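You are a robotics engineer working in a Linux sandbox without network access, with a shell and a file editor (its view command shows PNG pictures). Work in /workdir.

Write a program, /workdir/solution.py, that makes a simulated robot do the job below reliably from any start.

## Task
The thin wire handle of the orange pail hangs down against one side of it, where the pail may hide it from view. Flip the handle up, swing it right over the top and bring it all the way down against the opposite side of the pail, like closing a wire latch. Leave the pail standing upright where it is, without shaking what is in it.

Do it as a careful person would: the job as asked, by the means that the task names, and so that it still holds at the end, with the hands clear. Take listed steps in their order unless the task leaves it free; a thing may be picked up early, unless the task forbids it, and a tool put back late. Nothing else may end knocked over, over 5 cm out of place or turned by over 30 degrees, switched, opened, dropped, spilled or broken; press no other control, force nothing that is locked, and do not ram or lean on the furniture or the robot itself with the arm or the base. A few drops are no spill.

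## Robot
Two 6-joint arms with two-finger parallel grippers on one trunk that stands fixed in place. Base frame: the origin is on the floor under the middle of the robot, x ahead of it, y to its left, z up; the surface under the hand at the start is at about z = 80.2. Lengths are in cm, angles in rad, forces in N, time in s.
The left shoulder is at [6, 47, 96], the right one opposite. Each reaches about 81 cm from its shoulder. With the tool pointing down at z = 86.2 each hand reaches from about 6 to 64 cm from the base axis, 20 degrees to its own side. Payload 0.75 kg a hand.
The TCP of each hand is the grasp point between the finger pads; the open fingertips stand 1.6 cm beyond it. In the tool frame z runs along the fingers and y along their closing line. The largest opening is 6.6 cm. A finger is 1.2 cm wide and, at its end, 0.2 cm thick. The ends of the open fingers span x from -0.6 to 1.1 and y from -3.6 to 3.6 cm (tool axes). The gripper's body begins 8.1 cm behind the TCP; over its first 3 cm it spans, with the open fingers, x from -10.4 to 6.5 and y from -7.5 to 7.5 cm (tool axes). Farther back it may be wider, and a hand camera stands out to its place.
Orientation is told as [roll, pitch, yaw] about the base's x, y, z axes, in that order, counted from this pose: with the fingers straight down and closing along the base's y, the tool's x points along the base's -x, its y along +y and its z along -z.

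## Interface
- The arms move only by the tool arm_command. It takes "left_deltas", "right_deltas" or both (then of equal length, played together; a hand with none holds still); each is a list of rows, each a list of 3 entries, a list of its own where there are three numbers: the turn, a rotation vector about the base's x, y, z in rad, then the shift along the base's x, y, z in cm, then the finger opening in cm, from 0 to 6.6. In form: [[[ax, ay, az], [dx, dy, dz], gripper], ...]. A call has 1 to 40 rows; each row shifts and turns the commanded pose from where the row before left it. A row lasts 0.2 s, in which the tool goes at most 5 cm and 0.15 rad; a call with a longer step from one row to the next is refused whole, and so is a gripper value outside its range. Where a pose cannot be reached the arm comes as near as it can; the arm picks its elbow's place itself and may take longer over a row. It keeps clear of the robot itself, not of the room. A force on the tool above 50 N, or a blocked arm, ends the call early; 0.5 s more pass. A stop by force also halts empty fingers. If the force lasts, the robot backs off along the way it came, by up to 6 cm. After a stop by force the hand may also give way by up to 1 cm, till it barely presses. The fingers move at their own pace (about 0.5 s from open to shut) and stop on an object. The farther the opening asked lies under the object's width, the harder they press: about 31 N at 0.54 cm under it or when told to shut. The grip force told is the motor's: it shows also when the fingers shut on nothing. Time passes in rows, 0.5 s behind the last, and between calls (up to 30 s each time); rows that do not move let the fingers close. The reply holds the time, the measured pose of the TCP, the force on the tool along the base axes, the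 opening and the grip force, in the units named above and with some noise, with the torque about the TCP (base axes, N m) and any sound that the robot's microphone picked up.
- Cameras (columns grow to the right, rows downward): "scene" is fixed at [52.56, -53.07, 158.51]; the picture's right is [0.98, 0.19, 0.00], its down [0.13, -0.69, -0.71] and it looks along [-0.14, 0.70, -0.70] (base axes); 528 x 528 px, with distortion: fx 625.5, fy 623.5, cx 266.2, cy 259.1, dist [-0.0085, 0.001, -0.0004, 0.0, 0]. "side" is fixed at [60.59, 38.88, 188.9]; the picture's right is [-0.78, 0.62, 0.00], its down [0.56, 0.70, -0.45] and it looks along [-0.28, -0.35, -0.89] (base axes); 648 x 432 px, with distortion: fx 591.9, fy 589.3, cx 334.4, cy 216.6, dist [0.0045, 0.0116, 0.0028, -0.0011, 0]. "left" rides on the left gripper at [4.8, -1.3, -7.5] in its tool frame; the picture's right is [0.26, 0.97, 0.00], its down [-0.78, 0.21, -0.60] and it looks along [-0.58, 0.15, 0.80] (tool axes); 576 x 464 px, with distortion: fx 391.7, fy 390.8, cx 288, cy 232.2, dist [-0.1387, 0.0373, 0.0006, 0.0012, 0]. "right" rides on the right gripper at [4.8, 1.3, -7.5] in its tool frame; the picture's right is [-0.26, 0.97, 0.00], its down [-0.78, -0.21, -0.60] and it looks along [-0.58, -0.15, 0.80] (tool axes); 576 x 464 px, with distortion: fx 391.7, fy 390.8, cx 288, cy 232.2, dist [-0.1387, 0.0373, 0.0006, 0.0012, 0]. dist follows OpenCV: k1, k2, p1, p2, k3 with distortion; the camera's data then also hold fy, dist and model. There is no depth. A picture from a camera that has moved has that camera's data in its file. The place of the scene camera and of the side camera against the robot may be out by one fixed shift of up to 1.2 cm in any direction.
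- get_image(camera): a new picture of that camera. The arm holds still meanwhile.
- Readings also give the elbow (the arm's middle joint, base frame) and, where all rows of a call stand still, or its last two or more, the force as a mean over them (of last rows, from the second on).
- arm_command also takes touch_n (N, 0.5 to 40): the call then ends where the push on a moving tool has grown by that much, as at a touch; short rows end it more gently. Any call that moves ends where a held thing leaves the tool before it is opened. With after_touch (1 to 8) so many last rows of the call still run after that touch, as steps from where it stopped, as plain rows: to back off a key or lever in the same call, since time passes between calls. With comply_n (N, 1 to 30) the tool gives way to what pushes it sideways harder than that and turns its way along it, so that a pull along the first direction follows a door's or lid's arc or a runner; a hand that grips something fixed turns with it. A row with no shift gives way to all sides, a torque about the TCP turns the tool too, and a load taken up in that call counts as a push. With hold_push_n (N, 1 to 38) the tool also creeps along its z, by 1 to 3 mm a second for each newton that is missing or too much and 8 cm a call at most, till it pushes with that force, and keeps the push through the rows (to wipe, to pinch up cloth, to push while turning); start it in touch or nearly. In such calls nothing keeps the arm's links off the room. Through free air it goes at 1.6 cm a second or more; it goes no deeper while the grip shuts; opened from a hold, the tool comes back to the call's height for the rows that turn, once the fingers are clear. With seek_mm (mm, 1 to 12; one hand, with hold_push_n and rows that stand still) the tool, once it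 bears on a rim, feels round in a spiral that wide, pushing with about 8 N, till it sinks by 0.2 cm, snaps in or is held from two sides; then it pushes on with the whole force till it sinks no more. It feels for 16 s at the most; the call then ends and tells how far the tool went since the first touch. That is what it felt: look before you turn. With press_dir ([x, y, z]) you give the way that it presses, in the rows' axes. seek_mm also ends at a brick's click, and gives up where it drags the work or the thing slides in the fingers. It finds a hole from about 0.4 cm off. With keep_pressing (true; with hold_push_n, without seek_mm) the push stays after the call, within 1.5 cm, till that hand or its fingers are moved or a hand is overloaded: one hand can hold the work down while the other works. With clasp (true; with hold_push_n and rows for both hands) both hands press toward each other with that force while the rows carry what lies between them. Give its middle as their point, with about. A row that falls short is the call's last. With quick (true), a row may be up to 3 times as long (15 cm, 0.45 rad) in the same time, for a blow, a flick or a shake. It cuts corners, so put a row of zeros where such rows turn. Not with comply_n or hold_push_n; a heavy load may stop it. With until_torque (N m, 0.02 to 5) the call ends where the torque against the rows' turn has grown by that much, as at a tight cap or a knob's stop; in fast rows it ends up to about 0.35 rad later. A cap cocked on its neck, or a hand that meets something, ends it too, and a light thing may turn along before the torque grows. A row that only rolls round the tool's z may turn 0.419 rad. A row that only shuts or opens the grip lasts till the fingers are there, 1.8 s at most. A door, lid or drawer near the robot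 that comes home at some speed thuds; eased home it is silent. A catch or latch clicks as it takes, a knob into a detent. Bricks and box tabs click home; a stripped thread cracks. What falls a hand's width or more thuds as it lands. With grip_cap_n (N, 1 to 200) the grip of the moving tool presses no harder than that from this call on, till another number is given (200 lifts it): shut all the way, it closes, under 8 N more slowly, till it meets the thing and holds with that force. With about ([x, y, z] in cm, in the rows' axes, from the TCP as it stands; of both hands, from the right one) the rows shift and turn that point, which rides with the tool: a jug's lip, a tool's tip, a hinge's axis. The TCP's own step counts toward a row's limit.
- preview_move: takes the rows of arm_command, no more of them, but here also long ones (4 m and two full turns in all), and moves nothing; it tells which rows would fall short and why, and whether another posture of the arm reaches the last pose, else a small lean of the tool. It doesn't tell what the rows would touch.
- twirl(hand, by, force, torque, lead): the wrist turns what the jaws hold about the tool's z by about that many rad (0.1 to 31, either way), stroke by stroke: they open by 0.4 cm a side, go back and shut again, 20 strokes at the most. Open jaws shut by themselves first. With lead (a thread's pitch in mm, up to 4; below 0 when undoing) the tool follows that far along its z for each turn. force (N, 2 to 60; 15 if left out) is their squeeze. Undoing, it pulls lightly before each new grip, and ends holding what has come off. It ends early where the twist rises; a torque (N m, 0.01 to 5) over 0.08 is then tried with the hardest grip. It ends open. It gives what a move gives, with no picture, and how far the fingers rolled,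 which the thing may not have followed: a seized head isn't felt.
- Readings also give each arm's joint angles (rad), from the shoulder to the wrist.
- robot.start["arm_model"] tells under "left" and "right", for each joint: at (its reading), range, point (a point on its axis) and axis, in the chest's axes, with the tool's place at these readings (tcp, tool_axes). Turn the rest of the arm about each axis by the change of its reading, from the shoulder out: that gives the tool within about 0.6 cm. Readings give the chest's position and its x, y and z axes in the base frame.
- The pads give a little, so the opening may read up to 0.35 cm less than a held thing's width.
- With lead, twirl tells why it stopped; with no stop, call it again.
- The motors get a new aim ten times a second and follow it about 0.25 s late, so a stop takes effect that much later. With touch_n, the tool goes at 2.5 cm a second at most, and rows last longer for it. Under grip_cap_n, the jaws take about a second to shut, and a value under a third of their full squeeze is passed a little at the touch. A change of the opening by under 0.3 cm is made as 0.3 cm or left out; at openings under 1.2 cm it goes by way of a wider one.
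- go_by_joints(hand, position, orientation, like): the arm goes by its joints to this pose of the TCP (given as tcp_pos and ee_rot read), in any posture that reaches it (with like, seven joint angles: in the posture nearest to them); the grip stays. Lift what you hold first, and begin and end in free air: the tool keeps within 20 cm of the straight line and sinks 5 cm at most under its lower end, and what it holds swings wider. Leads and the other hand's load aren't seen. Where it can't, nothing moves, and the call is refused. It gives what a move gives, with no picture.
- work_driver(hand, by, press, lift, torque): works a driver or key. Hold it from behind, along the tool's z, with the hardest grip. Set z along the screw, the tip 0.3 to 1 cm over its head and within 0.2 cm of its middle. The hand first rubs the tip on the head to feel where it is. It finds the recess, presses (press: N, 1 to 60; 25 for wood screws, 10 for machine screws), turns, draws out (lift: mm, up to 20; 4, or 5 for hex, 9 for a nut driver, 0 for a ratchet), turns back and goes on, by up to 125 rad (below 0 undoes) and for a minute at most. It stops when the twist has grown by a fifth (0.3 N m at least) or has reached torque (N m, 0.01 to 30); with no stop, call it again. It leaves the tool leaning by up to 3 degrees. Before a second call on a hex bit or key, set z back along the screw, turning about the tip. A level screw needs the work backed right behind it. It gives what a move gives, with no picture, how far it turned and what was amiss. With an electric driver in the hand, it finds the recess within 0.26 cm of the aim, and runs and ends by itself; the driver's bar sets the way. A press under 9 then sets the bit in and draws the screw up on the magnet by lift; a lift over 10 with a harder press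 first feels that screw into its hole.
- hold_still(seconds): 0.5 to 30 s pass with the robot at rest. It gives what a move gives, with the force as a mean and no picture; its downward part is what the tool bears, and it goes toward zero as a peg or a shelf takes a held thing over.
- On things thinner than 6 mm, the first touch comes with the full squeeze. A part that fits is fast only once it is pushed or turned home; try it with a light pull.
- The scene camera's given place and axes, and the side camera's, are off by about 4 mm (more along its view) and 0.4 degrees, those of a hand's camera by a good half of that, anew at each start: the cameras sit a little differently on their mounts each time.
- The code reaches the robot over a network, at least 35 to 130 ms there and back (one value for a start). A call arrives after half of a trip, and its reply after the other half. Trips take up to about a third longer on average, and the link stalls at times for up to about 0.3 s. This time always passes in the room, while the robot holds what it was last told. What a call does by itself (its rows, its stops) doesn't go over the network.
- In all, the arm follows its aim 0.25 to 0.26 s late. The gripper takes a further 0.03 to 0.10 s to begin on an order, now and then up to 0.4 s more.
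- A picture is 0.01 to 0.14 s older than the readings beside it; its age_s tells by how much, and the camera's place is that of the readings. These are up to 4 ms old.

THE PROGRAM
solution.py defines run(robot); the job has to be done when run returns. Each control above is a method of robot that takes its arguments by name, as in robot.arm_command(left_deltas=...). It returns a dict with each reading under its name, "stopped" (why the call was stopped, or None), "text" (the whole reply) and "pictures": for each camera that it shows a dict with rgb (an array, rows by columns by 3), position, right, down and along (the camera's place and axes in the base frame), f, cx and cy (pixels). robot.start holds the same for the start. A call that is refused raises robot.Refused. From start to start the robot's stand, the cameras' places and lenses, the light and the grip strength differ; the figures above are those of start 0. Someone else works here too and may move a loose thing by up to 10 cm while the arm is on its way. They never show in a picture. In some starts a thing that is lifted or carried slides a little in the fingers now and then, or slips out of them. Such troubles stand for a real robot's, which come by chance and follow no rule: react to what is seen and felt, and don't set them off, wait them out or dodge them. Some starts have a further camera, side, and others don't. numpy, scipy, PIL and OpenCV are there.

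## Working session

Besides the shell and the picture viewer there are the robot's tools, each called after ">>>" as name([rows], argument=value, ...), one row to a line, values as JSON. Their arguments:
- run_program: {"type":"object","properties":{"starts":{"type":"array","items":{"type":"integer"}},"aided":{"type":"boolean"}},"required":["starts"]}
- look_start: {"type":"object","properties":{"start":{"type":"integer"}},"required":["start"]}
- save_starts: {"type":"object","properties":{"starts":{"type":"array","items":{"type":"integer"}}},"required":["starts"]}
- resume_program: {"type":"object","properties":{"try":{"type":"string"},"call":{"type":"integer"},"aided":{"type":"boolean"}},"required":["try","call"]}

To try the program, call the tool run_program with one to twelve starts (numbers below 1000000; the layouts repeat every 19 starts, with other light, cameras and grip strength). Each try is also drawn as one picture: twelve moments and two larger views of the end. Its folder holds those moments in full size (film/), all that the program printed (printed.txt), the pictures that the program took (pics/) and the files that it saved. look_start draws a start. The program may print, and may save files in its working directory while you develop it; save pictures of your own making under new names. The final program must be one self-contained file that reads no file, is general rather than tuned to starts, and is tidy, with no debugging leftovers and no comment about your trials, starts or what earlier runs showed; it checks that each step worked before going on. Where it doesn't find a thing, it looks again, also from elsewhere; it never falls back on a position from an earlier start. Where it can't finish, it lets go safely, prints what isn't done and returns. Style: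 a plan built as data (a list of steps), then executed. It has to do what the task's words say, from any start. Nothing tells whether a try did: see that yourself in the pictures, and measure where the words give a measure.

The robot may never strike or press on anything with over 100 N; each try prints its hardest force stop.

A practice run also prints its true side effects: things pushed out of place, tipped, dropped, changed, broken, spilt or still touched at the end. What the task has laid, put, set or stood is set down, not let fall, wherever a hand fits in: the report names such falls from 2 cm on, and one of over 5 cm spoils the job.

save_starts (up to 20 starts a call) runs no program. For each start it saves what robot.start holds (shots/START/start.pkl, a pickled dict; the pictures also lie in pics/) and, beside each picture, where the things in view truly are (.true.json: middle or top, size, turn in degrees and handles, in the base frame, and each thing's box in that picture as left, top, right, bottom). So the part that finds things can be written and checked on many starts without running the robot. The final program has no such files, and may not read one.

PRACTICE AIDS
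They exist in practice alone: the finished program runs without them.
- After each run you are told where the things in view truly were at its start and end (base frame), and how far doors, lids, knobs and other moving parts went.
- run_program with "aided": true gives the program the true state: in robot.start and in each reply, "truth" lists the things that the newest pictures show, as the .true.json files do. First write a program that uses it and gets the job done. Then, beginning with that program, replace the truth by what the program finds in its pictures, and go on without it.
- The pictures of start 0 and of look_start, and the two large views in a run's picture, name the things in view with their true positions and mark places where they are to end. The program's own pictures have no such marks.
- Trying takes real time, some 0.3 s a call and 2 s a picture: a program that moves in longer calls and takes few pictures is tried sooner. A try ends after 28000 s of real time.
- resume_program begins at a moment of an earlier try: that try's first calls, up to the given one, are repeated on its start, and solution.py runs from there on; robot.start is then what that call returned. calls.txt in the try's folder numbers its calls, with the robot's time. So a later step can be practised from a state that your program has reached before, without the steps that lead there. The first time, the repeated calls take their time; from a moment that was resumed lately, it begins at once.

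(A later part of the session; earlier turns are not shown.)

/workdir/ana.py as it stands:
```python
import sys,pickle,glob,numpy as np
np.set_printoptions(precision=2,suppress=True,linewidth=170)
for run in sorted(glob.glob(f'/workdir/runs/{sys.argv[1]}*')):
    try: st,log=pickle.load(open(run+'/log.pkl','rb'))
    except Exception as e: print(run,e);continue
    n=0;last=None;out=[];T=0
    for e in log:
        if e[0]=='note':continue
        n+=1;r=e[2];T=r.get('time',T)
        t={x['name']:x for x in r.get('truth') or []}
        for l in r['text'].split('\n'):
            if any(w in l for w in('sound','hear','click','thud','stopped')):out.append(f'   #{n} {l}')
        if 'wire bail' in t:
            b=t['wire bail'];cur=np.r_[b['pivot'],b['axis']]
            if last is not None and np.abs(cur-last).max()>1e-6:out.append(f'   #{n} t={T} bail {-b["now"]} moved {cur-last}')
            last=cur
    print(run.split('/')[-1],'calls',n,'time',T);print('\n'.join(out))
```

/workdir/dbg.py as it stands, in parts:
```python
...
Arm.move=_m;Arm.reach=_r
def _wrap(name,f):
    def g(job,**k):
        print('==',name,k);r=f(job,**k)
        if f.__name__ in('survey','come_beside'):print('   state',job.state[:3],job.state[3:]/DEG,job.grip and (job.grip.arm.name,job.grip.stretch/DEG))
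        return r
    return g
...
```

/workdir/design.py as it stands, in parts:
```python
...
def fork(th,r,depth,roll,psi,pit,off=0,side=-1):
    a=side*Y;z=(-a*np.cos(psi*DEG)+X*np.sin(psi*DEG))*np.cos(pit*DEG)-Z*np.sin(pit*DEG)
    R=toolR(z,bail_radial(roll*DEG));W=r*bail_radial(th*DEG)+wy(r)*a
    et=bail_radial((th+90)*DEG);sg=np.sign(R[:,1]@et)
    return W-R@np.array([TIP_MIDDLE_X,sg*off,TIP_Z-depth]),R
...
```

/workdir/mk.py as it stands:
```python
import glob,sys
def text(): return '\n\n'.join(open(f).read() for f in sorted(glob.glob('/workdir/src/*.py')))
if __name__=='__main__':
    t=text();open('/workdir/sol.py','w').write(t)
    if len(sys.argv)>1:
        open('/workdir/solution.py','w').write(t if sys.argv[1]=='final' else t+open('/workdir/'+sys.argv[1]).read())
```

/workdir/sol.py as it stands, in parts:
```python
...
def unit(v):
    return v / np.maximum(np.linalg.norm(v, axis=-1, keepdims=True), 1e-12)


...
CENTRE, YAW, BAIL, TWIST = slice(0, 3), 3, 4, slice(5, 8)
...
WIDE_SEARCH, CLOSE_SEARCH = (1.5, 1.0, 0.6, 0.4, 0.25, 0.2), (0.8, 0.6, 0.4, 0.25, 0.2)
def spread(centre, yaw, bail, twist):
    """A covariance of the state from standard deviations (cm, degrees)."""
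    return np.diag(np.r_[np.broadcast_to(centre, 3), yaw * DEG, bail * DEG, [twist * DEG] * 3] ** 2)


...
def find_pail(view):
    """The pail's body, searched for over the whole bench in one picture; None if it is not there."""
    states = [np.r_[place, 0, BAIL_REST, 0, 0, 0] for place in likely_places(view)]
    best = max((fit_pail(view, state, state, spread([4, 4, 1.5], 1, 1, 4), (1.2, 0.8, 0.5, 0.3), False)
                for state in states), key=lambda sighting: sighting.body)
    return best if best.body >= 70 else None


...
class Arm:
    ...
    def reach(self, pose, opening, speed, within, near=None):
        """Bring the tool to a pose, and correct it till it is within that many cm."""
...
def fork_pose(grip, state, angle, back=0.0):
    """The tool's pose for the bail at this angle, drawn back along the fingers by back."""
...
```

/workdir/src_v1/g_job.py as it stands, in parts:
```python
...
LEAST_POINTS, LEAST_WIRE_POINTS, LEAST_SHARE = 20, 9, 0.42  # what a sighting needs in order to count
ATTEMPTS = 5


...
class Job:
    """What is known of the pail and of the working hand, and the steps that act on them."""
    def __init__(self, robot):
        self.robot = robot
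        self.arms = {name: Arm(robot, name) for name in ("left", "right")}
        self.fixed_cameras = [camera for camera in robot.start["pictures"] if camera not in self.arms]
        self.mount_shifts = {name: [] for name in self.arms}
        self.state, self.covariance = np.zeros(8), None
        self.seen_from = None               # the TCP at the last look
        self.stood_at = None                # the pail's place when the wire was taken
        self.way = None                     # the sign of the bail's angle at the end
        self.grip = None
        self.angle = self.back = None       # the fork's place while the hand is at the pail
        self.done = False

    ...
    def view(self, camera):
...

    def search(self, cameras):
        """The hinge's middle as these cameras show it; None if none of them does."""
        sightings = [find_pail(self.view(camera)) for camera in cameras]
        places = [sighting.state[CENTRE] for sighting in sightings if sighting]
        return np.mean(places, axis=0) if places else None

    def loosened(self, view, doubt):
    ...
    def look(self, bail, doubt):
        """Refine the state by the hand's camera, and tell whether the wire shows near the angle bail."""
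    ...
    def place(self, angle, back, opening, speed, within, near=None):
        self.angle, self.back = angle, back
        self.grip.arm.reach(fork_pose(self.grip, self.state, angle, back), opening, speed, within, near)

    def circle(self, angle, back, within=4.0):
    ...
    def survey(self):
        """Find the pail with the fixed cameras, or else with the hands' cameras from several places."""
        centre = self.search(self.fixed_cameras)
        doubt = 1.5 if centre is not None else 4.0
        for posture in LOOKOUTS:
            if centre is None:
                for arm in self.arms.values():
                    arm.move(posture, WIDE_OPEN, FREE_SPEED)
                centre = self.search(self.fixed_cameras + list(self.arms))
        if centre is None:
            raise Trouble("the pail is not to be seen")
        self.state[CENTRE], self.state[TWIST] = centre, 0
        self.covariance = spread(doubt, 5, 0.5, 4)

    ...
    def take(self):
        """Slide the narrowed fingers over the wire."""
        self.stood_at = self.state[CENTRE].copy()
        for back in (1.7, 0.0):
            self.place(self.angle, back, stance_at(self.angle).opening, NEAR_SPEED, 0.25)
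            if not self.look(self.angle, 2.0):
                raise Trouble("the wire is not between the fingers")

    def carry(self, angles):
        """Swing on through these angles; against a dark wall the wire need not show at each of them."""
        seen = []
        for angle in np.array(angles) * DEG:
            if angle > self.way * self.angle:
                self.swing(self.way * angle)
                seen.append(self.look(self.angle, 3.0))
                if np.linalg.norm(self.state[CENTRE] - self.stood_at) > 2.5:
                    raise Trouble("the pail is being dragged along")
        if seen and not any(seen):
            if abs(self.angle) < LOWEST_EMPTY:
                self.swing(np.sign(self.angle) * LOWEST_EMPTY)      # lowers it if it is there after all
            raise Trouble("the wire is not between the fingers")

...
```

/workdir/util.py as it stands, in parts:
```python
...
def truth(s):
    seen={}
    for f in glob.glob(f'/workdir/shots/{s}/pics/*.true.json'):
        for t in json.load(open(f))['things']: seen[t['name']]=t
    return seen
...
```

>>> run_program(starts=[212,213,214,215,216,217,218,31337,48211,90417,250003,611953])

```text
start 212: the program ran to its end; ended at 114 s after 76 calls; force stops 0; side effects: none; picture: runs/020_start212/film.png
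truly, at the start (base frame, cm): wire bail middle [58.4, 7.2, 89.5], turned to -139.0 degrees (shut 139.0, open 0.0); paint pail middle [53.0, 7.2, 88.6], turned -90.0 degrees
truly, at the end (base frame, cm): wire bail middle [47.7, 7.2, 89.5], turned to 139.0 degrees (shut 139.0, open 0.0); paint pail middle [53.0, 7.2, 88.6], turned -90.0 degrees
truly, parts that move: wire bail turns from 139 (shut) to 0 (open) degrees: -139 at the start, -139 to 139 on the way, 139 at the end
The bail lies against the opposite side of the pail.

start 213: the program ran to its end; ended at 111 s after 74 calls; force stops 0; side effects: none; picture: runs/020_start213/film.png
truly, at the start (base frame, cm): wire bail middle [62.4, 15.2, 90.4], turned to -139.0 degrees (shut 139.0, open 0.0); paint pail middle [57.1, 14.5, 89.6], turned -83.0 degrees
truly, at the end (base frame, cm): wire bail middle [51.8, 13.9, 90.4], turned to 139.0 degrees (shut 139.0, open 0.0); paint pail middle [57.1, 14.5, 89.6], turned -83.0 degrees
truly, parts that move: wire bail turns from 139 (shut) to 0 (open) degrees: -139 at the start, -139 to 139 on the way, 139 at the end
The bail lies against the opposite side of the pail.

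start 214: the program ran to its end; ended at 111 s after 74 calls; force stops 0; side effects: none; picture: runs/020_start214/film.png
truly, at the start (base frame, cm): wire bail middle [57.4, 8.7, 89.7], turned to -139.0 degrees (shut 139.0, open 0.0); paint pail middle [52.1, 8.9, 88.8], turned -92.0 degrees
truly, at the end (base frame, cm): wire bail middle [46.7, 9.0, 89.7], turned to 139.0 degrees (shut 139.0, open 0.0); paint pail middle [52.0, 8.8, 88.8], turned -92.0 degrees
truly, parts that move: wire bail turns from 139 (shut) to 0 (open) degrees: -139 at the start, -139 to 139 on the way, 139 at the end
The bail lies against the opposite side of the pail.

start 215: the program ran to its end; ended at 108 s after 74 calls; force stops 0; side effects: none; picture: runs/020_start215/film.png
truly, at the start (base frame, cm): wire bail middle [63.5, 11.0, 90.0], turned to -139.0 degrees (shut 139.0, open 0.0)
truly, at the end (base frame, cm): wire bail middle [52.9, 11.6, 90.0], turned to 139.0 degrees (shut 139.0, open 0.0)
truly, parts that move: wire bail turns from 139 (shut) to 0 (open) degrees: -139 at the start, -139 to 139 on the way, 139 at the end
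The bail lies against the opposite side of the pail.

start 216: the program ran to its end; ended at 114 s after 74 calls; force stops 0; side effects: none; picture: runs/020_start216/film.png
truly, at the start (base frame, cm): wire bail middle [60.7, -7.6, 89.8], turned to -139.0 degrees (shut 139.0, open 0.0); vice jaw middle [26.3, 75.7, 86.4], slid to 0.0 (shut 0.0, open 8.0); paint pail middle [55.4, -7.4, 89.0], turned -92.0 degrees
truly, at the end (base frame, cm): wire bail middle [50.0, -7.2, 89.8], turned to 139.0 degrees (shut 139.0, open 0.0); vice jaw middle [26.3, 75.7, 86.4], slid to 0.0 (shut 0.0, open 8.0); paint pail middle [55.3, -7.4, 89.0], turned -92.0 degrees
truly, parts that move: wire bail turns from 139 (shut) to 0 (open) degrees: -139 at the start, -139 to 139 on the way, 139 at the end; vice jaw slides from 0 (shut) to 80 (open) mm: 0 at the start, 0 to 0 on the way, 0 at the end
The bail lies against the opposite side of the pail.

start 217: the program ran to its end; ended at 113 s after 75 calls; force stops 0; side effects: none; picture: runs/020_start217/film.png
truly, at the start (base frame, cm): wire bail middle [56.1, -0.8, 90.5], turned to -139.0 degrees (shut 139.0, open 0.0); old toothbrush middle [50.1, 59.1, 81.0], turned -4.0 degrees
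truly, at the end (base frame, cm): wire bail middle [45.5, -1.0, 90.5], turned to 139.0 degrees (shut 139.0, open 0.0); old toothbrush middle [50.1, 59.1, 81.0], turned -4.0 degrees
truly, parts that move: wire bail turns from 139 (shut) to 0 (open) degrees: -139 at the start, -139 to 139 on the way, 139 at the end
The bail lies against the opposite side of the pail.

start 218: the program ran to its end; ended at 114 s after 74 calls; force stops 0; side effects: none; picture: runs/020_start218/film.png
truly, at the start (base frame, cm): wire bail middle [62.2, -13.3, 91.2], turned to -139.0 degrees (shut 139.0, open 0.0); vice jaw middle [30.5, 71.0, 87.8], slid to 0.0 (shut 0.0, open 8.0); vice screw bar middle [23.1, 71.5, 85.4], turned to 0.0 degrees (shut 0.0, open 200.0)
truly, at the end (base frame, cm): wire bail middle [51.5, -12.6, 91.2], turned to 139.0 degrees (shut 139.0, open 0.0); vice jaw middle [30.5, 71.0, 87.8], slid to 0.0 (shut 0.0, open 8.0); vice screw bar middle [23.1, 71.5, 85.4], turned to 0.0 degrees (shut 0.0, open 200.0)
truly, parts that move: wire bail turns from 139 (shut) to 0 (open) degrees: -139 at the start, -139 to 139 on the way, 139 at the end; vice jaw slides from 0 (shut) to 80 (open) mm: 0 at the start, 0 to 0 on the way, 0 at the end; vice screw bar turns from 0 (shut) to 200 (open) degrees: 0 at the start, 0 to 0 on the way, 0 at the end
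The bail lies against the opposite side of the pail.

start 31337: the program ran to its end; ended at 110 s after 76 calls; force stops 0; side effects: none; picture: runs/020_start31337/film.png
truly, at the start (base frame, cm): wire bail middle [63.5, 11.0, 90.0], turned to -139.0 degrees (shut 139.0, open 0.0)
truly, at the end (base frame, cm): wire bail middle [52.9, 11.6, 90.0], turned to 139.0 degrees (shut 139.0, open 0.0)
truly, parts that move: wire bail turns from 139 (shut) to 0 (open) degrees: -139 at the start, -139 to 139 on the way, 139 at the end
The bail lies against the opposite side of the pail.

start 48211: the program ran to its end; ended at 116 s after 73 calls; force stops 0; side effects: none; picture: runs/020_start48211/film.png
truly, at the start (base frame, cm): wire bail middle [56.1, -0.8, 90.5], turned to -139.0 degrees (shut 139.0, open 0.0); old toothbrush middle [50.1, 59.1, 81.0], turned -4.0 degrees
truly, at the end (base frame, cm): wire bail middle [45.5, -1.0, 90.5], turned to 139.0 degrees (shut 139.0, open 0.0); old toothbrush middle [50.1, 59.1, 81.0], turned -4.0 degrees
truly, parts that move: wire bail turns from 139 (shut) to 0 (open) degrees: -139 at the start, -139 to 139 on the way, 139 at the end
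The bail lies against the opposite side of the pail.

start 90417: the program ran to its end; ended at 112 s after 74 calls; force stops 0; side effects: none; picture: runs/020_start90417/film.png
truly, at the start (base frame, cm): wire bail middle [62.4, 8.0, 89.7], turned to -139.0 degrees (shut 139.0, open 0.0)
truly, at the end (base frame, cm): wire bail middle [51.7, 7.4, 89.7], turned to 139.0 degrees (shut 139.0, open 0.0)
truly, parts that move: wire bail turns from 139 (shut) to 0 (open) degrees: -139 at the start, -139 to 139 on the way, 139 at the end
The bail lies against the opposite side of the pail.

start 250003: the program ran to its end; ended at 110 s after 75 calls; force stops 0; side effects: none; picture: runs/020_start250003/film.png
truly, at the start (base frame, cm): wire bail middle [64.7, -19.1, 90.7], turned to -139.0 degrees (shut 139.0, open 0.0); vice jaw middle [37.5, 66.8, 87.4], slid to 0.0 (shut 0.0, open 8.0); vice screw bar middle [30.1, 67.7, 85.0], turned to 0.0 degrees (shut 0.0, open 200.0); paint pail middle [59.4, -18.5, 89.9], turned -97.0 degrees
truly, at the end (base frame, cm): wire bail middle [54.1, -17.8, 90.7], turned to 139.0 degrees (shut 139.0, open 0.0); vice jaw middle [37.5, 66.8, 87.4], slid to 0.0 (shut 0.0, open 8.0); vice screw bar middle [30.1, 67.7, 85.0], turned to 0.0 degrees (shut 0.0, open 200.0)
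truly, parts that move: wire bail turns from 139 (shut) to 0 (open) degrees: -139 at the start, -139 to 139 on the way, 139 at the end; vice jaw slides from 0 (shut) to 80 (open) mm: 0 at the start, 0 to 0 on the way, 0 at the end; vice screw bar turns from 0 (shut) to 200 (open) degrees: 0 at the start, 0 to 0 on the way, 0 at the end
The bail lies against the opposite side of the pail.

start 611953: the program ran to its end; ended at 112 s after 77 calls; force stops 0; side effects: none; picture: runs/020_start611953/film.png
truly, at the start (base frame, cm): wire bail middle [64.7, -19.1, 90.7], turned to -139.0 degrees (shut 139.0, open 0.0); vice jaw middle [37.6, 66.8, 87.4], slid to 0.0 (shut 0.0, open 8.0); vice screw bar middle [30.1, 67.7, 85.0], turned to 0.0 degrees (shut 0.0, open 200.0)
truly, at the end (base frame, cm): wire bail middle [54.1, -17.8, 90.7], turned to 139.0 degrees (shut 139.0, open 0.0); vice jaw middle [37.6, 66.8, 87.4], slid to 0.0 (shut 0.0, open 8.0); vice screw bar middle [30.1, 67.7, 85.0], turned to 0.0 degrees (shut 0.0, open 200.0)
truly, parts that move: wire bail turns from 139 (shut) to 0 (open) degrees: -139 at the start, -139 to 139 on the way, 139 at the end; vice jaw slides from 0 (shut) to 80 (open) mm: 0 at the start, 0 to 0 on the way, 0 at the end; vice screw bar turns from 0 (shut) to 200 (open) degrees: 0 at the start, 0 to 0 on the way, 0 at the end
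The bail lies against the opposite side of the pail.
```

```bash
cd /workdir && cp solution.py final_v2.py && cp -r src src_v2 && python3 mk.py dbg.py
```

```text
(no output)
```

>>> run_program(starts=[203], aided=true)

```text
start 203: the program ran to its end; ended at 109 s after 76 calls; force stops 0; side effects: none; picture: runs/021_start203/film.png
truly, at the start (base frame, cm): wire bail middle [54.5, -1.1, 91.1], turned to -139.0 degrees (shut 139.0, open 0.0); old toothbrush middle [49.1, 58.9, 81.5], turned -5.0 degrees; wire brush middle [57.4, -51.1, 82.7], turned -18.0 degrees
truly, at the end (base frame, cm): wire bail middle [42.8, 0.4, 91.1], turned to 139.0 degrees (shut 139.0, open 0.0); old toothbrush middle [49.1, 58.9, 81.5], turned -5.0 degrees; wire brush middle [57.4, -51.1, 82.7], turned -18.0 degrees
truly, parts that move: wire bail turns from 139 (shut) to 0 (open) degrees: -139 at the start, -139 to 139 on the way, 139 at the end
.6  -80.24  -1.13   1.52  -1.86] | true [48.2 -0.1 97.2] -1.7 -78.6
== bring the bail down {'angles': [105, 124]}
   look#61 t=82 body 81 wire 25 share 0.72 centre [48.19 -0.32 96.72] d [ 0.12  0.35 -0.32] yaw,bail,twist [  -3.4  -104.44   -1.86    1.18   -1.19] | true [48.3  0.  97.2] -1.7 -103.6
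   look#64 t=85 body 93 wire 32 share 0.88 centre [48.12 -0.16 96.71] d [-0.07  0.16 -0.01] yaw,bail,twist [  -3.69 -125.43   -2.05    1.04   -1.17] | true [48.2  0.1 97.2] -2.9 -125.2
== lay the bail against the wall {'angles': [141]}
   look#67 t=88 body 95 wire 38 share 0.86 centre [48.15 -0.13 96.73] d [0.03 0.04 0.02] yaw,bail,twist [  -4.   -139.11   -2.03    0.87   -1.25] | true [48.1  0.1 97.2] -3.4 -139.0
== draw the fingers out {}
   look#70 t=92 body 115 wire 28 share 0.83 centre [48.18 -0.08 96.78] d [0.02 0.04 0.05] yaw,bail,twist [  -3.47 -138.96   -1.97    0.69   -1.54] | true [48.1  0.1 97.2] -3.4 -139.0
      reach [0.69]
The bail lies against the opposite side of the pail.
............................................................................................................................................................................................................................................................................................................................................................................................................................................................................................................................................................................................................................................................................................................................................................................................................................................................................................................................................................................................................................................................................................................................................................................................................................................................................................................................................................................................................................................................................................................................................................
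```

```bash
cd /workdir && cut -c1-200 runs/021_start203/printed.txt; python3 ana.py 021
```

```text
== find the pail {}
   state [48.95 -1.34 97.27] [0. 0. 0. 0. 0.] None
== bring a hand beside the pail {}
   state [48.95 -1.34 97.27] [0. 0. 0. 0. 0.] ('right', np.float64(0.0))
== see that the pail is still there {}
== find the bail {}
      reach [1.25]
== move to the wire {'back': 14}
   look#15 t=27 body 92 wire 25 share 0.79 centre [49.11 -1.45 96.71] d [-0.18 -0.3  -0.31] yaw,bail,twist [ -0.4  139.    -1.04   1.03  -2.  ] | true [49.1 -1.1 97.2] 0.0 139.0
== come nearer {'back': 8}
   look#17 t=29 body 76 wire 26 share 0.71 centre [49.04 -1.5  96.77] d [-0.07 -0.04  0.06] yaw,bail,twist [ -0.29 138.99  -1.05   0.96  -2.06] | true [49.1 -1.1 97.2] 0.0 139.0
== rehearse the lift, to learn the arm's lags {'back': 5, 'ahead': 35}
   look#19 t=31 body 62 wire 35 share 0.59 centre [49.05 -1.45 96.81] d [0.02 0.05 0.04] yaw,bail,twist [ -0.16 138.96  -0.9    1.05  -2.15] | true [49.1 -1.1 97.2] 0.0 139.0
== stop before the wire {'back': 4}
      reach [0.47 0.26]
   look#22 t=34 body 67 wire 23 share 0.64 centre [49.03 -1.49 96.78] d [-0.02 -0.04 -0.03] yaw,bail,twist [ -0.31 138.99  -1.07   0.97  -2.23] | true [49.1 -1.1 97.2] 0.0 139.0
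== take the wire between the fingers {}
   look#24 t=36 body 39 wire 26 share 0.48 centre [49.03 -1.48 96.77] d [ 0.    0.01 -0.01] yaw,bail,twist [ -0.38 138.96  -1.13   0.96  -2.25] | true [49.1 -1.1 97.2] 0.0 139.0
   look#26 t=38 body 30 wire 23 share 0.43 centre [49.03 -1.48 96.76] d [ 0.    0.01 -0.01] yaw,bail,twist [ -0.4  138.8   -1.17   0.95  -2.25] | true [49.1 -1.1 97.2] 0.0 139.0
== flip the bail up {'angles': [-122, -105]}
   look#29 t=41 body 27 wire 27 share 0.40 centre [48.86 -1.36 96.76] d [-0.17  0.12  0.  ] yaw,bail,twist [  0.78 123.78  -0.97   1.08  -2.5 ] | true [49.  -0.8 97.2] 0.6 123.7
      reach [0.61 0.34]
   look#33 t=45 body 34 wire 4 share 0.60 centre [48.88 -1.34 96.85] d [0.02 0.02 0.09] yaw,bail,twist [  0.66 106.69  -0.88   0.93  -2.59] | true [49.  -0.7 97.2] 1.1 108.8
== swing the bail over the top {'angles': [-60, -30, 35, 80]}
   look#39 t=53 body 43 wire 19 share 0.66 centre [48.54 -1.12 97.11] d [-0.34  0.22  0.25] yaw,bail,twist [ 0.59 63.7  -0.96  1.   -2.62] | true [48.6 -0.5 97.2] 0.0 63.5
   look#43 t=58 body 36 wire 24 share 0.67 centre [48.35 -0.84 97.15] d [-0.19  0.28  0.04] yaw,bail,twist [-1.68 35.03 -0.56  1.31 -2.39] | true [48.1 -0.2 97.2] -1.7 36.0
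   look#51 t=69 body 66 wire 20 share 0.80 centre [48.07 -0.76 96.99] d [-0.27  0.08 -0.16] yaw,bail,twist [ -2.25 -33.88  -0.89   1.7   -2.13] | true [48.1 -0.2 97.2] -2.3 -32.9
   look#57 t=77 body 39 wire 19 share 0.48 centre [48.07 -0.67 97.04] d [-0.    0.09  0.05] yaw,bail,twist [ -2.6  -80.24  -1.13   1.52  -1.86] | true [48.2 -0.1 97.2] -1.7 -78.6
== bring the bail down {'angles': [105, 124]}
   look#61 t=82 body 81 wire 25 share 0.72 centre [48.19 -0.32 96.72] d [ 0.12  0.35 -0.32] yaw,bail,twist [  -3.4  -104.44   -1.86    1.18   -1.19] | true [48.3  0.  97.2] -1.7 -103.6
   look#64 t=85 body 93 wire 32 share 0.88 centre [48.12 -0.16 96.71] d [-0.07  0.16 -0.01] yaw,bail,twist [  -3.69 -125.43   -2.05    1.04   -1.17] | true [48.2  0.1 97.2] -2.9 -125.2
== lay the bail against the wall {'angles': [141]}
   look#67 t=88 body 95 wire 38 share 0.86 centre [48.15 -0.13 96.73] d [0.03 0.04 0.02] yaw,bail,twist [  -4.   -139.11   -2.03    0.87   -1.25] | true [48.1  0.1 97.2] -3.4 -139.0
== draw the fingers out {}
   look#70 t=92 body 115 wire 28 share 0.83 centre [48.18 -0.08 96.78] d [0.02 0.04 0.05] yaw,bail,twist [  -3.47 -138.96   -1.97    0.69   -1.54] | true [48.1  0.1 97.2] -3.4 -139.0
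      reach [0.69]
The bail lies against the opposite side of the pail.
........................................................................................................................................................................................................
021_start203 calls 76 time 109.1
   #27 t=39.5 bail 132.2 moved [0.   0.2  0.   0.01 0.   0.  ]
   #28 t=40.8 bail 123.8 moved [-0.1  0.1  0.   0.   0.   0. ]
   #30 t=42.3 bail 117.3 moved [0.   0.1  0.   0.01 0.   0.  ]
   #34 t=46.3 bail 99.2 moved [-0.2   0.2   0.   -0.01  0.    0.  ]
   #35 t=47.9 bail 90.3 moved [-0.1   0.    0.   -0.01  0.    0.  ]
   #36 t=49.5 bail 80.3 moved [0.   0.1  0.   0.01 0.   0.  ]
   #38 t=52.6 bail 63.5 moved [-0.1  -0.1   0.   -0.01  0.    0.  ]
   #40 t=54.4 bail 52.6 moved [-0.3   0.3   0.   -0.01  0.    0.  ]
   #41 t=56.0 bail 44.1 moved [-0.1   0.    0.   -0.01  0.    0.  ]
   #42 t=57.5 bail 36.0 moved [-0.1   0.    0.   -0.01  0.    0.  ]
   #44 t=59.2 bail 24.7 moved [ 0.    0.    0.   -0.01  0.    0.  ]
   #54 t=74.0 bail -62.2 moved [0.   0.   0.   0.01 0.   0.  ]
   #56 t=77.2 bail -78.5 moved [0.1 0.1 0.  0.  0.  0. ]
   #58 t=78.8 bail -86.9 moved [0.  0.1 0.  0.  0.  0. ]
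   #60 t=82.0 bail -103.6 moved [0.1 0.  0.  0.  0.  0. ]
   #62 t=83.8 bail -115.7 moved [-0.1   0.1   0.   -0.02  0.    0.  ]
   #65 t=86.8 bail -133.1 moved [-0.1   0.    0.   -0.01  0.    0.  ]
```

```bash
cd /workdir && python3 - <<'EOF'
p='src/g_job.py';s=open(p).read()
def rep(a,b):
    global s
    assert s.count(a)==1,a
    s=s.replace(a,b)
rep('''    def search(self, cameras):
        """The hinge's middle as these cameras show it; None if none of them does."""
        sightings = [find_pail(self.view(camera)) for camera in cameras]
        places = [sighting.state[CENTRE] for sighting in sightings if sighting]
        return np.mean(places, axis=0) if places else None
''','''    def sight(self, cameras):
        """The state that each of these cameras shows, for those that see the pail."""
        sightings = {camera: find_pail(self.view(camera)) for camera in cameras}
        return {camera: sighting.state for camera, sighting in sightings.items() if sighting}

    def search(self, cameras):
        """The hinge's middle as these cameras show it; None if none of them does."""
        places = [state[CENTRE] for state in self.sight(cameras).values()]
        return np.mean(places, axis=0) if places else None

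    def watch(self):
        """Measure by the fixed cameras how far the pail has slid since the wire was taken."""
        slides = []
        for camera, stood in self.stood_in.items():
            expected = stood + np.r_[self.slide, np.zeros(5)]
            sighting = fit_pail(self.view(camera), expected, expected, spread([1, 1, 0.001], 1, 1, 1),
                                CLOSE_SEARCH, False)
            if sighting.body >= 2 * LEAST_POINTS:
                slides.append(sighting.state[CENTRE] - stood[CENTRE])
        self.slide = np.mean(slides or [self.slide], axis=0)
''')
rep('''        self.stood_at = None                # the pail's place when the wire was taken
''','''        self.stood_at = None                # the pail's place when the wire was taken
        self.stood_in = {}                  # the state in each fixed camera at that time
        self.slide = np.zeros(3)            # how far the pail has slid since then
''')
rep('''        self.angle, self.back = angle, back
        self.grip.arm.reach(fork_pose(self.grip, self.state, angle, back), opening, speed, within, near)
''','''        """Move the fork.  Where the pail has slid, aim a little toward where it stood, to lead it back."""
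        self.angle, self.back = angle, back
        tcp, axes = fork_pose(self.grip, self.state, angle, back)
        lead = unit(self.slide) * min(np.linalg.norm(self.slide), MOST_LEAD)
        self.grip.arm.reach((tcp - lead, axes), opening, speed, within, near)
''')
rep('''        self.state[CENTRE], self.state[TWIST] = centre, 0
''','''        self.state[CENTRE], self.state[TWIST], self.slide = centre, 0, np.zeros(3)
''')
rep('''        self.stood_at = self.state[CENTRE].copy()
''','''        self.stood_at, self.stood_in = self.state[CENTRE].copy(), self.sight(self.fixed_cameras)
''')
rep('''                seen.append(self.look(self.angle, 3.0))
''','''                seen.append(self.look(self.angle, 3.0))
                self.watch()
''')
rep("ATTEMPTS = 5\n","MOST_LEAD = 0.4                                             # the fork stays this near to its place on the wire\nATTEMPTS = 5\n")
open(p,'w').write(s)
d=open('dbg.py').read()
if '_watch' not in d:
    d=d.replace("def _wrap(name,f):","""_watch=Job.watch
def _w(self):
    global fit_pail
    keep=fit_pail;got=[]
    def f(*a):
        s=keep(*a);got.append(s);return s
    fit_pail=f
    try:_watch(self)
    finally:fit_pail=keep
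    t0=[t for t in _rec.start.get('truth') or [] if t['name']=='wire bail']
    print('         slide',self.slide[:2],'true',(np.array(_rec.truth['pivot'])-t0[0]['pivot'])[:2] if t0 else None,[(c,int(s.body),round(float(s.share),2),(s.state-z)[:2].round(2).tolist()) for (c,z),s in zip(self.stood_in.items(),got)])
Job.watch=_w
def _wrap(name,f):""")
    open('dbg.py','w').write(d)
EOF
python3 mk.py dbg.py && python3 -c "import solution"
```

```text
(no output)
```

>>> run_program(starts=[203,109,5015,9,2,8], aided=true)

```text
start 203: the program ran to its end; ended at 113 s after 97 calls; force stops 0; side effects: none; picture: runs/022_start203/film.png
truly, at the start (base frame, cm): wire bail middle [54.5, -1.1, 91.1], turned to -139.0 degrees (shut 139.0, open 0.0); old toothbrush middle [49.1, 58.9, 81.5], turned -5.0 degrees; wire brush middle [57.4, -51.1, 82.7], turned -18.0 degrees
truly, at the end (base frame, cm): wire bail middle [42.9, 0.6, 91.1], turned to 139.0 degrees (shut 139.0, open 0.0); old toothbrush middle [49.1, 58.9, 81.5], turned -5.0 degrees; wire brush middle [57.4, -51.1, 82.7], turned -18.0 degrees
truly, parts that move: wire bail turns from 139 (shut) to 0 (open) degrees: -139 at the start, -139 to 139 on the way, 139 at the end
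9]), ('side', 134, 0.8, [-0.83, 1.28])]
   look#81 t=90 body 96 wire 30 share 0.89 centre [48.19  0.01 96.71] d [-0.02  0.15 -0.02] yaw,bail,twist [  -3.11 -126.83   -2.04    0.95   -1.37] | true [48.3  0.3 97.2] -2.9 -126.7
         slide [-0.88  1.38] true [-0.8  1.4] [('scene', 160, 0.7, [-0.88, 1.38]), ('side', 133, 0.79, [-0.88, 1.37])]
== lay the bail against the wall {'angles': [141]}
   look#86 t=92 body 98 wire 34 share 0.89 centre [48.18  0.02 96.77] d [-0.01  0.01  0.05] yaw,bail,twist [  -3.55 -139.08   -1.97    0.8    -1.41] | true [48.2  0.3 97.2] -2.9 -139.0
         slide [-0.92  1.39] true [-0.9  1.4] [('scene', 163, 0.71, [-0.92, 1.4]), ('side', 130, 0.77, [-0.93, 1.38])]
== draw the fingers out {}
   look#91 t=96 body 109 wire 26 share 0.79 centre [48.21  0.12 96.77] d [0.03 0.1  0.01] yaw,bail,twist [  -3.09 -138.94   -1.93    0.66   -1.74] | true [48.2  0.3 97.2] -2.9 -139.0
      reach [0.5]
      reach [0.98]
The bail lies against the opposite side of the pail.
.........................................................................................................................................................................................................................................................................................................................................................................................................................................................................................................................................................................................................................................................................................................................................................................................................................................................................................................................................................................................................................................................................................................................................................................................................................................................................................................................................................................................................................................................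...................................................................................................

start 109: the program ran to its end; ended at 114 s after 96 calls; force stops 0; side effects: none; picture: runs/022_start109/film.png
truly, at the start (base frame, cm): wire bail middle [63.1, -14.7, 89.5], turned to -139.0 degrees (shut 139.0, open 0.0); vice jaw middle [32.9, 70.2, 86.1], slid to 0.0 (shut 0.0, open 8.0); vice screw bar middle [25.5, 70.8, 83.7], turned to 0.0 degrees (shut 0.0, open 200.0); paint pail middle [57.8, -14.3, 88.6], turned -95.0 degrees
truly, at the end (base frame, cm): wire bail middle [52.3, -13.3, 89.5], turned to 139.0 degrees (shut 139.0, open 0.0); vice jaw middle [32.9, 70.2, 86.1], slid to 0.0 (shut 0.0, open 8.0); vice screw bar middle [25.5, 70.8, 83.7], turned to 0.0 degrees (shut 0.0, open 200.0); paint pail middle [57.7, -13.7, 88.6], turned -95.0 degrees
truly, parts that move: wire bail turns from 139 (shut) to 0 (open) degrees: -139 at the start, -139 to 139 on the way, 139 at the end; vice jaw slides from 0 (shut) to 80 (open) mm: 0 at the start, 0 to 0 on the way, 0 at the end; vice screw bar turns from 0 (shut) to 200 (open) degrees: 0 at the start, 0 to 0 on the way, 0 at the end
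0.66, [-0.15, 0.51]), ('side', 142, 0.65, [-0.15, 0.5])]
   look#80 t=89 body 96 wire 29 share 0.86 centre [ 59.02 -15.    96.38] d [-0.04  0.12  0.03] yaw,bail,twist [  -6.77 -126.35    2.02   -1.97   -1.35] | true [ 57.7 -13.7  95.6] -5.1 -126.3
         slide [-0.16  0.54] true [-0.1  0.6] [('scene', 186, 0.67, [-0.16, 0.54]), ('side', 142, 0.65, [-0.15, 0.54])]
== lay the bail against the wall {'angles': [141]}
   look#85 t=92 body 93 wire 33 share 0.88 centre [ 58.95 -14.85  96.39] d [-0.06  0.15  0.02] yaw,bail,twist [  -6.45 -139.06    2.19   -2.06   -1.43] | true [ 57.7 -13.7  95.6] -5.1 -139.0
         slide [-0.16  0.54] true [-0.1  0.6] [('scene', 187, 0.68, [-0.16, 0.54]), ('side', 132, 0.61, [-0.16, 0.54])]
== draw the fingers out {}
   look#90 t=97 body 104 wire 26 share 0.76 centre [ 58.97 -14.77  96.4 ] d [0.02 0.08 0.01] yaw,bail,twist [  -6.17 -139.02    2.18   -2.43   -1.64] | true [ 57.7 -13.7  95.6] -5.1 -139.0
The bail lies against the opposite side of the pail.
.........................................................................................................................................................................................................................................................................................................................................................................................................................................................................................................................................................................................................................................................................................................................................................................................................................................................................................................................................................................................................................................................................................................................................................................................................................................................................................................................................................................................................................................................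...................................................................................................

start 5015: the program ran to its end; ended at 118 s after 95 calls; force stops 0; side effects: none; picture: runs/022_start5015/film.png
truly, at the start (base frame, cm): wire bail middle [62.7, -16.3, 90.5], turned to -139.0 degrees (shut 139.0, open 0.0); vice jaw middle [34.9, 69.4, 87.1], slid to 0.0 (shut 0.0, open 8.0); vice screw bar middle [27.5, 70.3, 84.7], turned to 0.0 degrees (shut 0.0, open 200.0); paint pail middle [57.4, -15.7, 89.6], turned -97.0 degrees
truly, at the end (base frame, cm): wire bail middle [52.0, -15.0, 90.5], turned to 139.0 degrees (shut 139.0, open 0.0); vice jaw middle [34.9, 69.4, 87.1], slid to 0.0 (shut 0.0, open 8.0); vice screw bar middle [27.5, 70.3, 84.7], turned to 0.0 degrees (shut 0.0, open 200.0); paint pail middle [57.3, -15.6, 89.6], turned -96.0 degrees
truly, parts that move: wire bail turns from 139 (shut) to 0 (open) degrees: -139 at the start, -139 to 139 on the way, 139 at the end; vice jaw slides from 0 (shut) to 80 (open) mm: 0 at the start, 0 to 0 on the way, 0 at the end; vice screw bar turns from 0 (shut) to 200 (open) degrees: 0 at the start, 0 to 0 on the way, 0 at the end
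, 0.57, [-0.08, 0.16]), ('side', 95, 0.48, [-0.06, 0.19])]
   look#79 t=93 body 86 wire 27 share 0.82 centre [ 58.   -16.11  97.12] d [ 0.01  0.03 -0.02] yaw,bail,twist [  -6.66 -126.02    1.14   -0.18   -0.5 ] | true [ 57.3 -15.6  96.6] -6.3 -125.9
         slide [-0.07  0.17] true [-0.1  0.1] [('scene', 164, 0.57, [-0.07, 0.16]), ('side', 95, 0.48, [-0.06, 0.19])]
== lay the bail against the wall {'angles': [141]}
   look#84 t=96 body 94 wire 35 share 0.87 centre [ 57.97 -16.09  97.1 ] d [-0.03  0.03 -0.02] yaw,bail,twist [  -6.61 -139.09    1.18   -0.24   -0.5 ] | true [ 57.3 -15.6  96.6] -6.3 -139.0
         slide [-0.08  0.18] true [-0.1  0.1] [('scene', 168, 0.59, [-0.08, 0.16]), ('side', 95, 0.48, [-0.08, 0.19])]
== draw the fingers out {}
   look#89 t=100 body 98 wire 24 share 0.74 centre [ 57.98 -16.    97.11] d [0.01 0.09 0.02] yaw,bail,twist [  -6.23 -138.92    1.22   -0.46   -0.61] | true [ 57.3 -15.6  96.6] -6.3 -139.0
The bail lies against the opposite side of the pail.
.........................................................................................................................................................................................................................................................................................................................................................................................................................................................................................................................................................................................................................................................................................................................................................................................................................................................................................................................................................................................................................................................................................................................................................................................................................................................................................................................................................................................................................................................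...................................................................................................

start 9: the program ran to its end; ended at 116 s after 96 calls; force stops 0; side effects: none; picture: runs/022_start9/film.png
truly, at the start (base frame, cm): wire bail middle [62.2, -13.3, 91.2], turned to -139.0 degrees (shut 139.0, open 0.0); vice jaw middle [30.5, 71.0, 87.8], slid to 0.0 (shut 0.0, open 8.0); vice screw bar middle [23.0, 71.5, 85.4], turned to 0.0 degrees (shut 0.0, open 200.0); paint pail middle [56.9, -13.0, 90.4], turned -94.0 degrees
truly, at the end (base frame, cm): wire bail middle [51.4, -12.4, 91.2], turned to 139.0 degrees (shut 139.0, open 0.0); vice jaw middle [30.5, 71.0, 87.8], slid to 0.0 (shut 0.0, open 8.0); vice screw bar middle [23.0, 71.5, 85.4], turned to 0.0 degrees (shut 0.0, open 200.0); paint pail middle [56.7, -12.8, 90.4], turned -94.0 degrees
truly, parts that move: wire bail turns from 139 (shut) to 0 (open) degrees: -139 at the start, -139 to 139 on the way, 139 at the end; vice jaw slides from 0 (shut) to 80 (open) mm: 0 at the start, 0 to 0 on the way, 0 at the end; vice screw bar turns from 0 (shut) to 200 (open) degrees: 0 at the start, 0 to 0 on the way, 0 at the end
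.74, [-0.12, 0.18]), ('side', 155, 0.66, [-0.13, 0.17])]
   look#80 t=91 body 94 wire 29 share 0.89 centre [ 58.83 -14.73  98.56] d [-0.02  0.2   0.05] yaw,bail,twist [  -6.09 -127.04    2.97   -1.88   -3.6 ] | true [ 56.7 -12.8  97.3] -4.0 -126.9
         slide [-0.13  0.17] true [-0.2  0.2] [('scene', 162, 0.74, [-0.12, 0.18]), ('side', 157, 0.67, [-0.13, 0.17])]
== lay the bail against the wall {'angles': [141]}
   look#85 t=94 body 97 wire 33 share 0.91 centre [ 58.78 -14.62  98.55] d [-0.05  0.11 -0.01] yaw,bail,twist [  -5.92 -139.08    3.06   -1.96   -3.65] | true [ 56.7 -12.8  97.3] -4.0 -139.0
         slide [-0.13  0.18] true [-0.2  0.2] [('scene', 162, 0.74, [-0.12, 0.18]), ('side', 150, 0.64, [-0.13, 0.17])]
== draw the fingers out {}
   look#90 t=99 body 112 wire 27 share 0.82 centre [ 58.8  -14.47  98.69] d [0.02 0.15 0.14] yaw,bail,twist [  -5.49 -139.12    3.23   -2.55   -3.89] | true [ 56.7 -12.8  97.3] -4.0 -139.0
The bail lies against the opposite side of the pail.
.........................................................................................................................................................................................................................................................................................................................................................................................................................................................................................................................................................................................................................................................................................................................................................................................................................................................................................................................................................................................................................................................................................................................................................................................................................................................................................................................................................................................................................................................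...................................................................................................

start 2: the program ran to its end; ended at 109 s after 94 calls; force stops 0; side effects: none; picture: runs/022_start2/film.png
truly, at the start (base frame, cm): wire bail middle [60.1, 9.8, 91.0], turned to -139.0 degrees (shut 139.0, open 0.0)
truly, at the end (base frame, cm): wire bail middle [49.4, 8.9, 91.0], turned to 139.0 degrees (shut 139.0, open 0.0)
truly, parts that move: wire bail turns from 139 (shut) to 0 (open) degrees: -139 at the start, -139 to 139 on the way, 139 at the end
8
         slide [0. 0.] true [0. 0.] [('scene', 159, 0.57, [0.0, 0.0]), ('side', 117, 0.7, [0.0, 0.0])]
   look#78 t=86 body 68 wire 33 share 0.67 centre [55.6   9.81 98.14] d [ 0.   -0.01  0.  ] yaw,bail,twist [   4.75 -126.03   -2.65   -1.01   -1.25] | true [54.7  9.4 97.2] 4.6 -125.9
         slide [0. 0.] true [0. 0.] [('scene', 161, 0.57, [-0.0, 0.0]), ('side', 116, 0.69, [0.0, 0.0])]
== lay the bail against the wall {'angles': [141]}
   look#83 t=88 body 72 wire 31 share 0.69 centre [55.58  9.74 98.11] d [-0.02 -0.07 -0.03] yaw,bail,twist [   4.6  -139.07   -2.61   -0.96   -1.22] | true [54.7  9.4 97.2] 4.6 -139.0
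         slide [0. 0.] true [0. 0.] [('scene', 164, 0.58, [0.0, 0.0]), ('side', 116, 0.69, [0.0, -0.0])]
== draw the fingers out {}
   look#88 t=93 body 100 wire 25 share 0.75 centre [55.57  9.71 98.07] d [-0.01 -0.03 -0.04] yaw,bail,twist [   4.32 -138.84   -2.59   -1.18   -1.31] | true [54.7  9.4 97.2] 4.6 -139.0
The bail lies against the opposite side of the pail.
............................................................................................................................................................................................................................................................................................................................................................................................................................................................................................................................................................................................................................................................................................................................................................................................................................................................................................................................................................................................................................................................................................................................................................................................................................................................................................................................................................................................................................................................................................................................................................

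start 8: the program ran to its end; ended at 114 s after 96 calls; force stops 0; side effects: none; picture: runs/022_start8/film.png
truly, at the start (base frame, cm): wire bail middle [56.1, -0.8, 90.5], turned to -139.0 degrees (shut 139.0, open 0.0); old toothbrush middle [50.1, 59.1, 81.0], turned -4.0 degrees
truly, at the end (base frame, cm): wire bail middle [45.5, -1.0, 90.5], turned to 139.0 degrees (shut 139.0, open 0.0); old toothbrush middle [50.1, 59.1, 81.0], turned -4.0 degrees
truly, parts that move: wire bail turns from 139 (shut) to 0 (open) degrees: -139 at the start, -139 to 139 on the way, 139 at the end
.  0.] true [0. 0.] [('scene', 196, 0.7, [0.0, -0.0]), ('side', 120, 1.0, [-0.0, 0.0])]
   look#80 t=90 body 75 wire 30 share 0.83 centre [51.07 -1.04 96.75] d [-0.01 -0.03  0.01] yaw,bail,twist [   0.6  -126.07   -0.35    2.26   -0.26] | true [50.8 -0.9 96.6] 0.6 -126.0
         slide [-0.  0.] true [0. 0.] [('scene', 198, 0.7, [-0.0, 0.0]), ('side', 120, 1.0, [-0.0, 0.0])]
== lay the bail against the wall {'angles': [141]}
   look#85 t=92 body 89 wire 33 share 0.89 centre [51.08 -1.02 96.72] d [ 0.01  0.02 -0.03] yaw,bail,twist [   0.42 -139.06   -0.35    2.2    -0.3 ] | true [50.8 -0.9 96.6] 0.6 -139.0
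         slide [0. 0.] true [0. 0.] [('scene', 199, 0.71, [0.0, 0.0]), ('side', 119, 0.99, [-0.0, 0.0])]
== draw the fingers out {}
   look#90 t=97 body 115 wire 28 share 0.83 centre [51.09 -0.92 96.78] d [0.01 0.1  0.06] yaw,bail,twist [   0.82 -139.01   -0.2     2.04   -0.55] | true [50.8 -0.9 96.6] 0.6 -139.0
      reach [0.66]
The bail lies against the opposite side of the pail.
............................................................................................................................................................................................................................................................................................................................................................................................................................................................................................................................................................................................................................................................................................................................................................................................................................................................................................................................................................................................................................................................................................................................................................................................................................................................................................................................................................................................................................................................................................................................................................
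```

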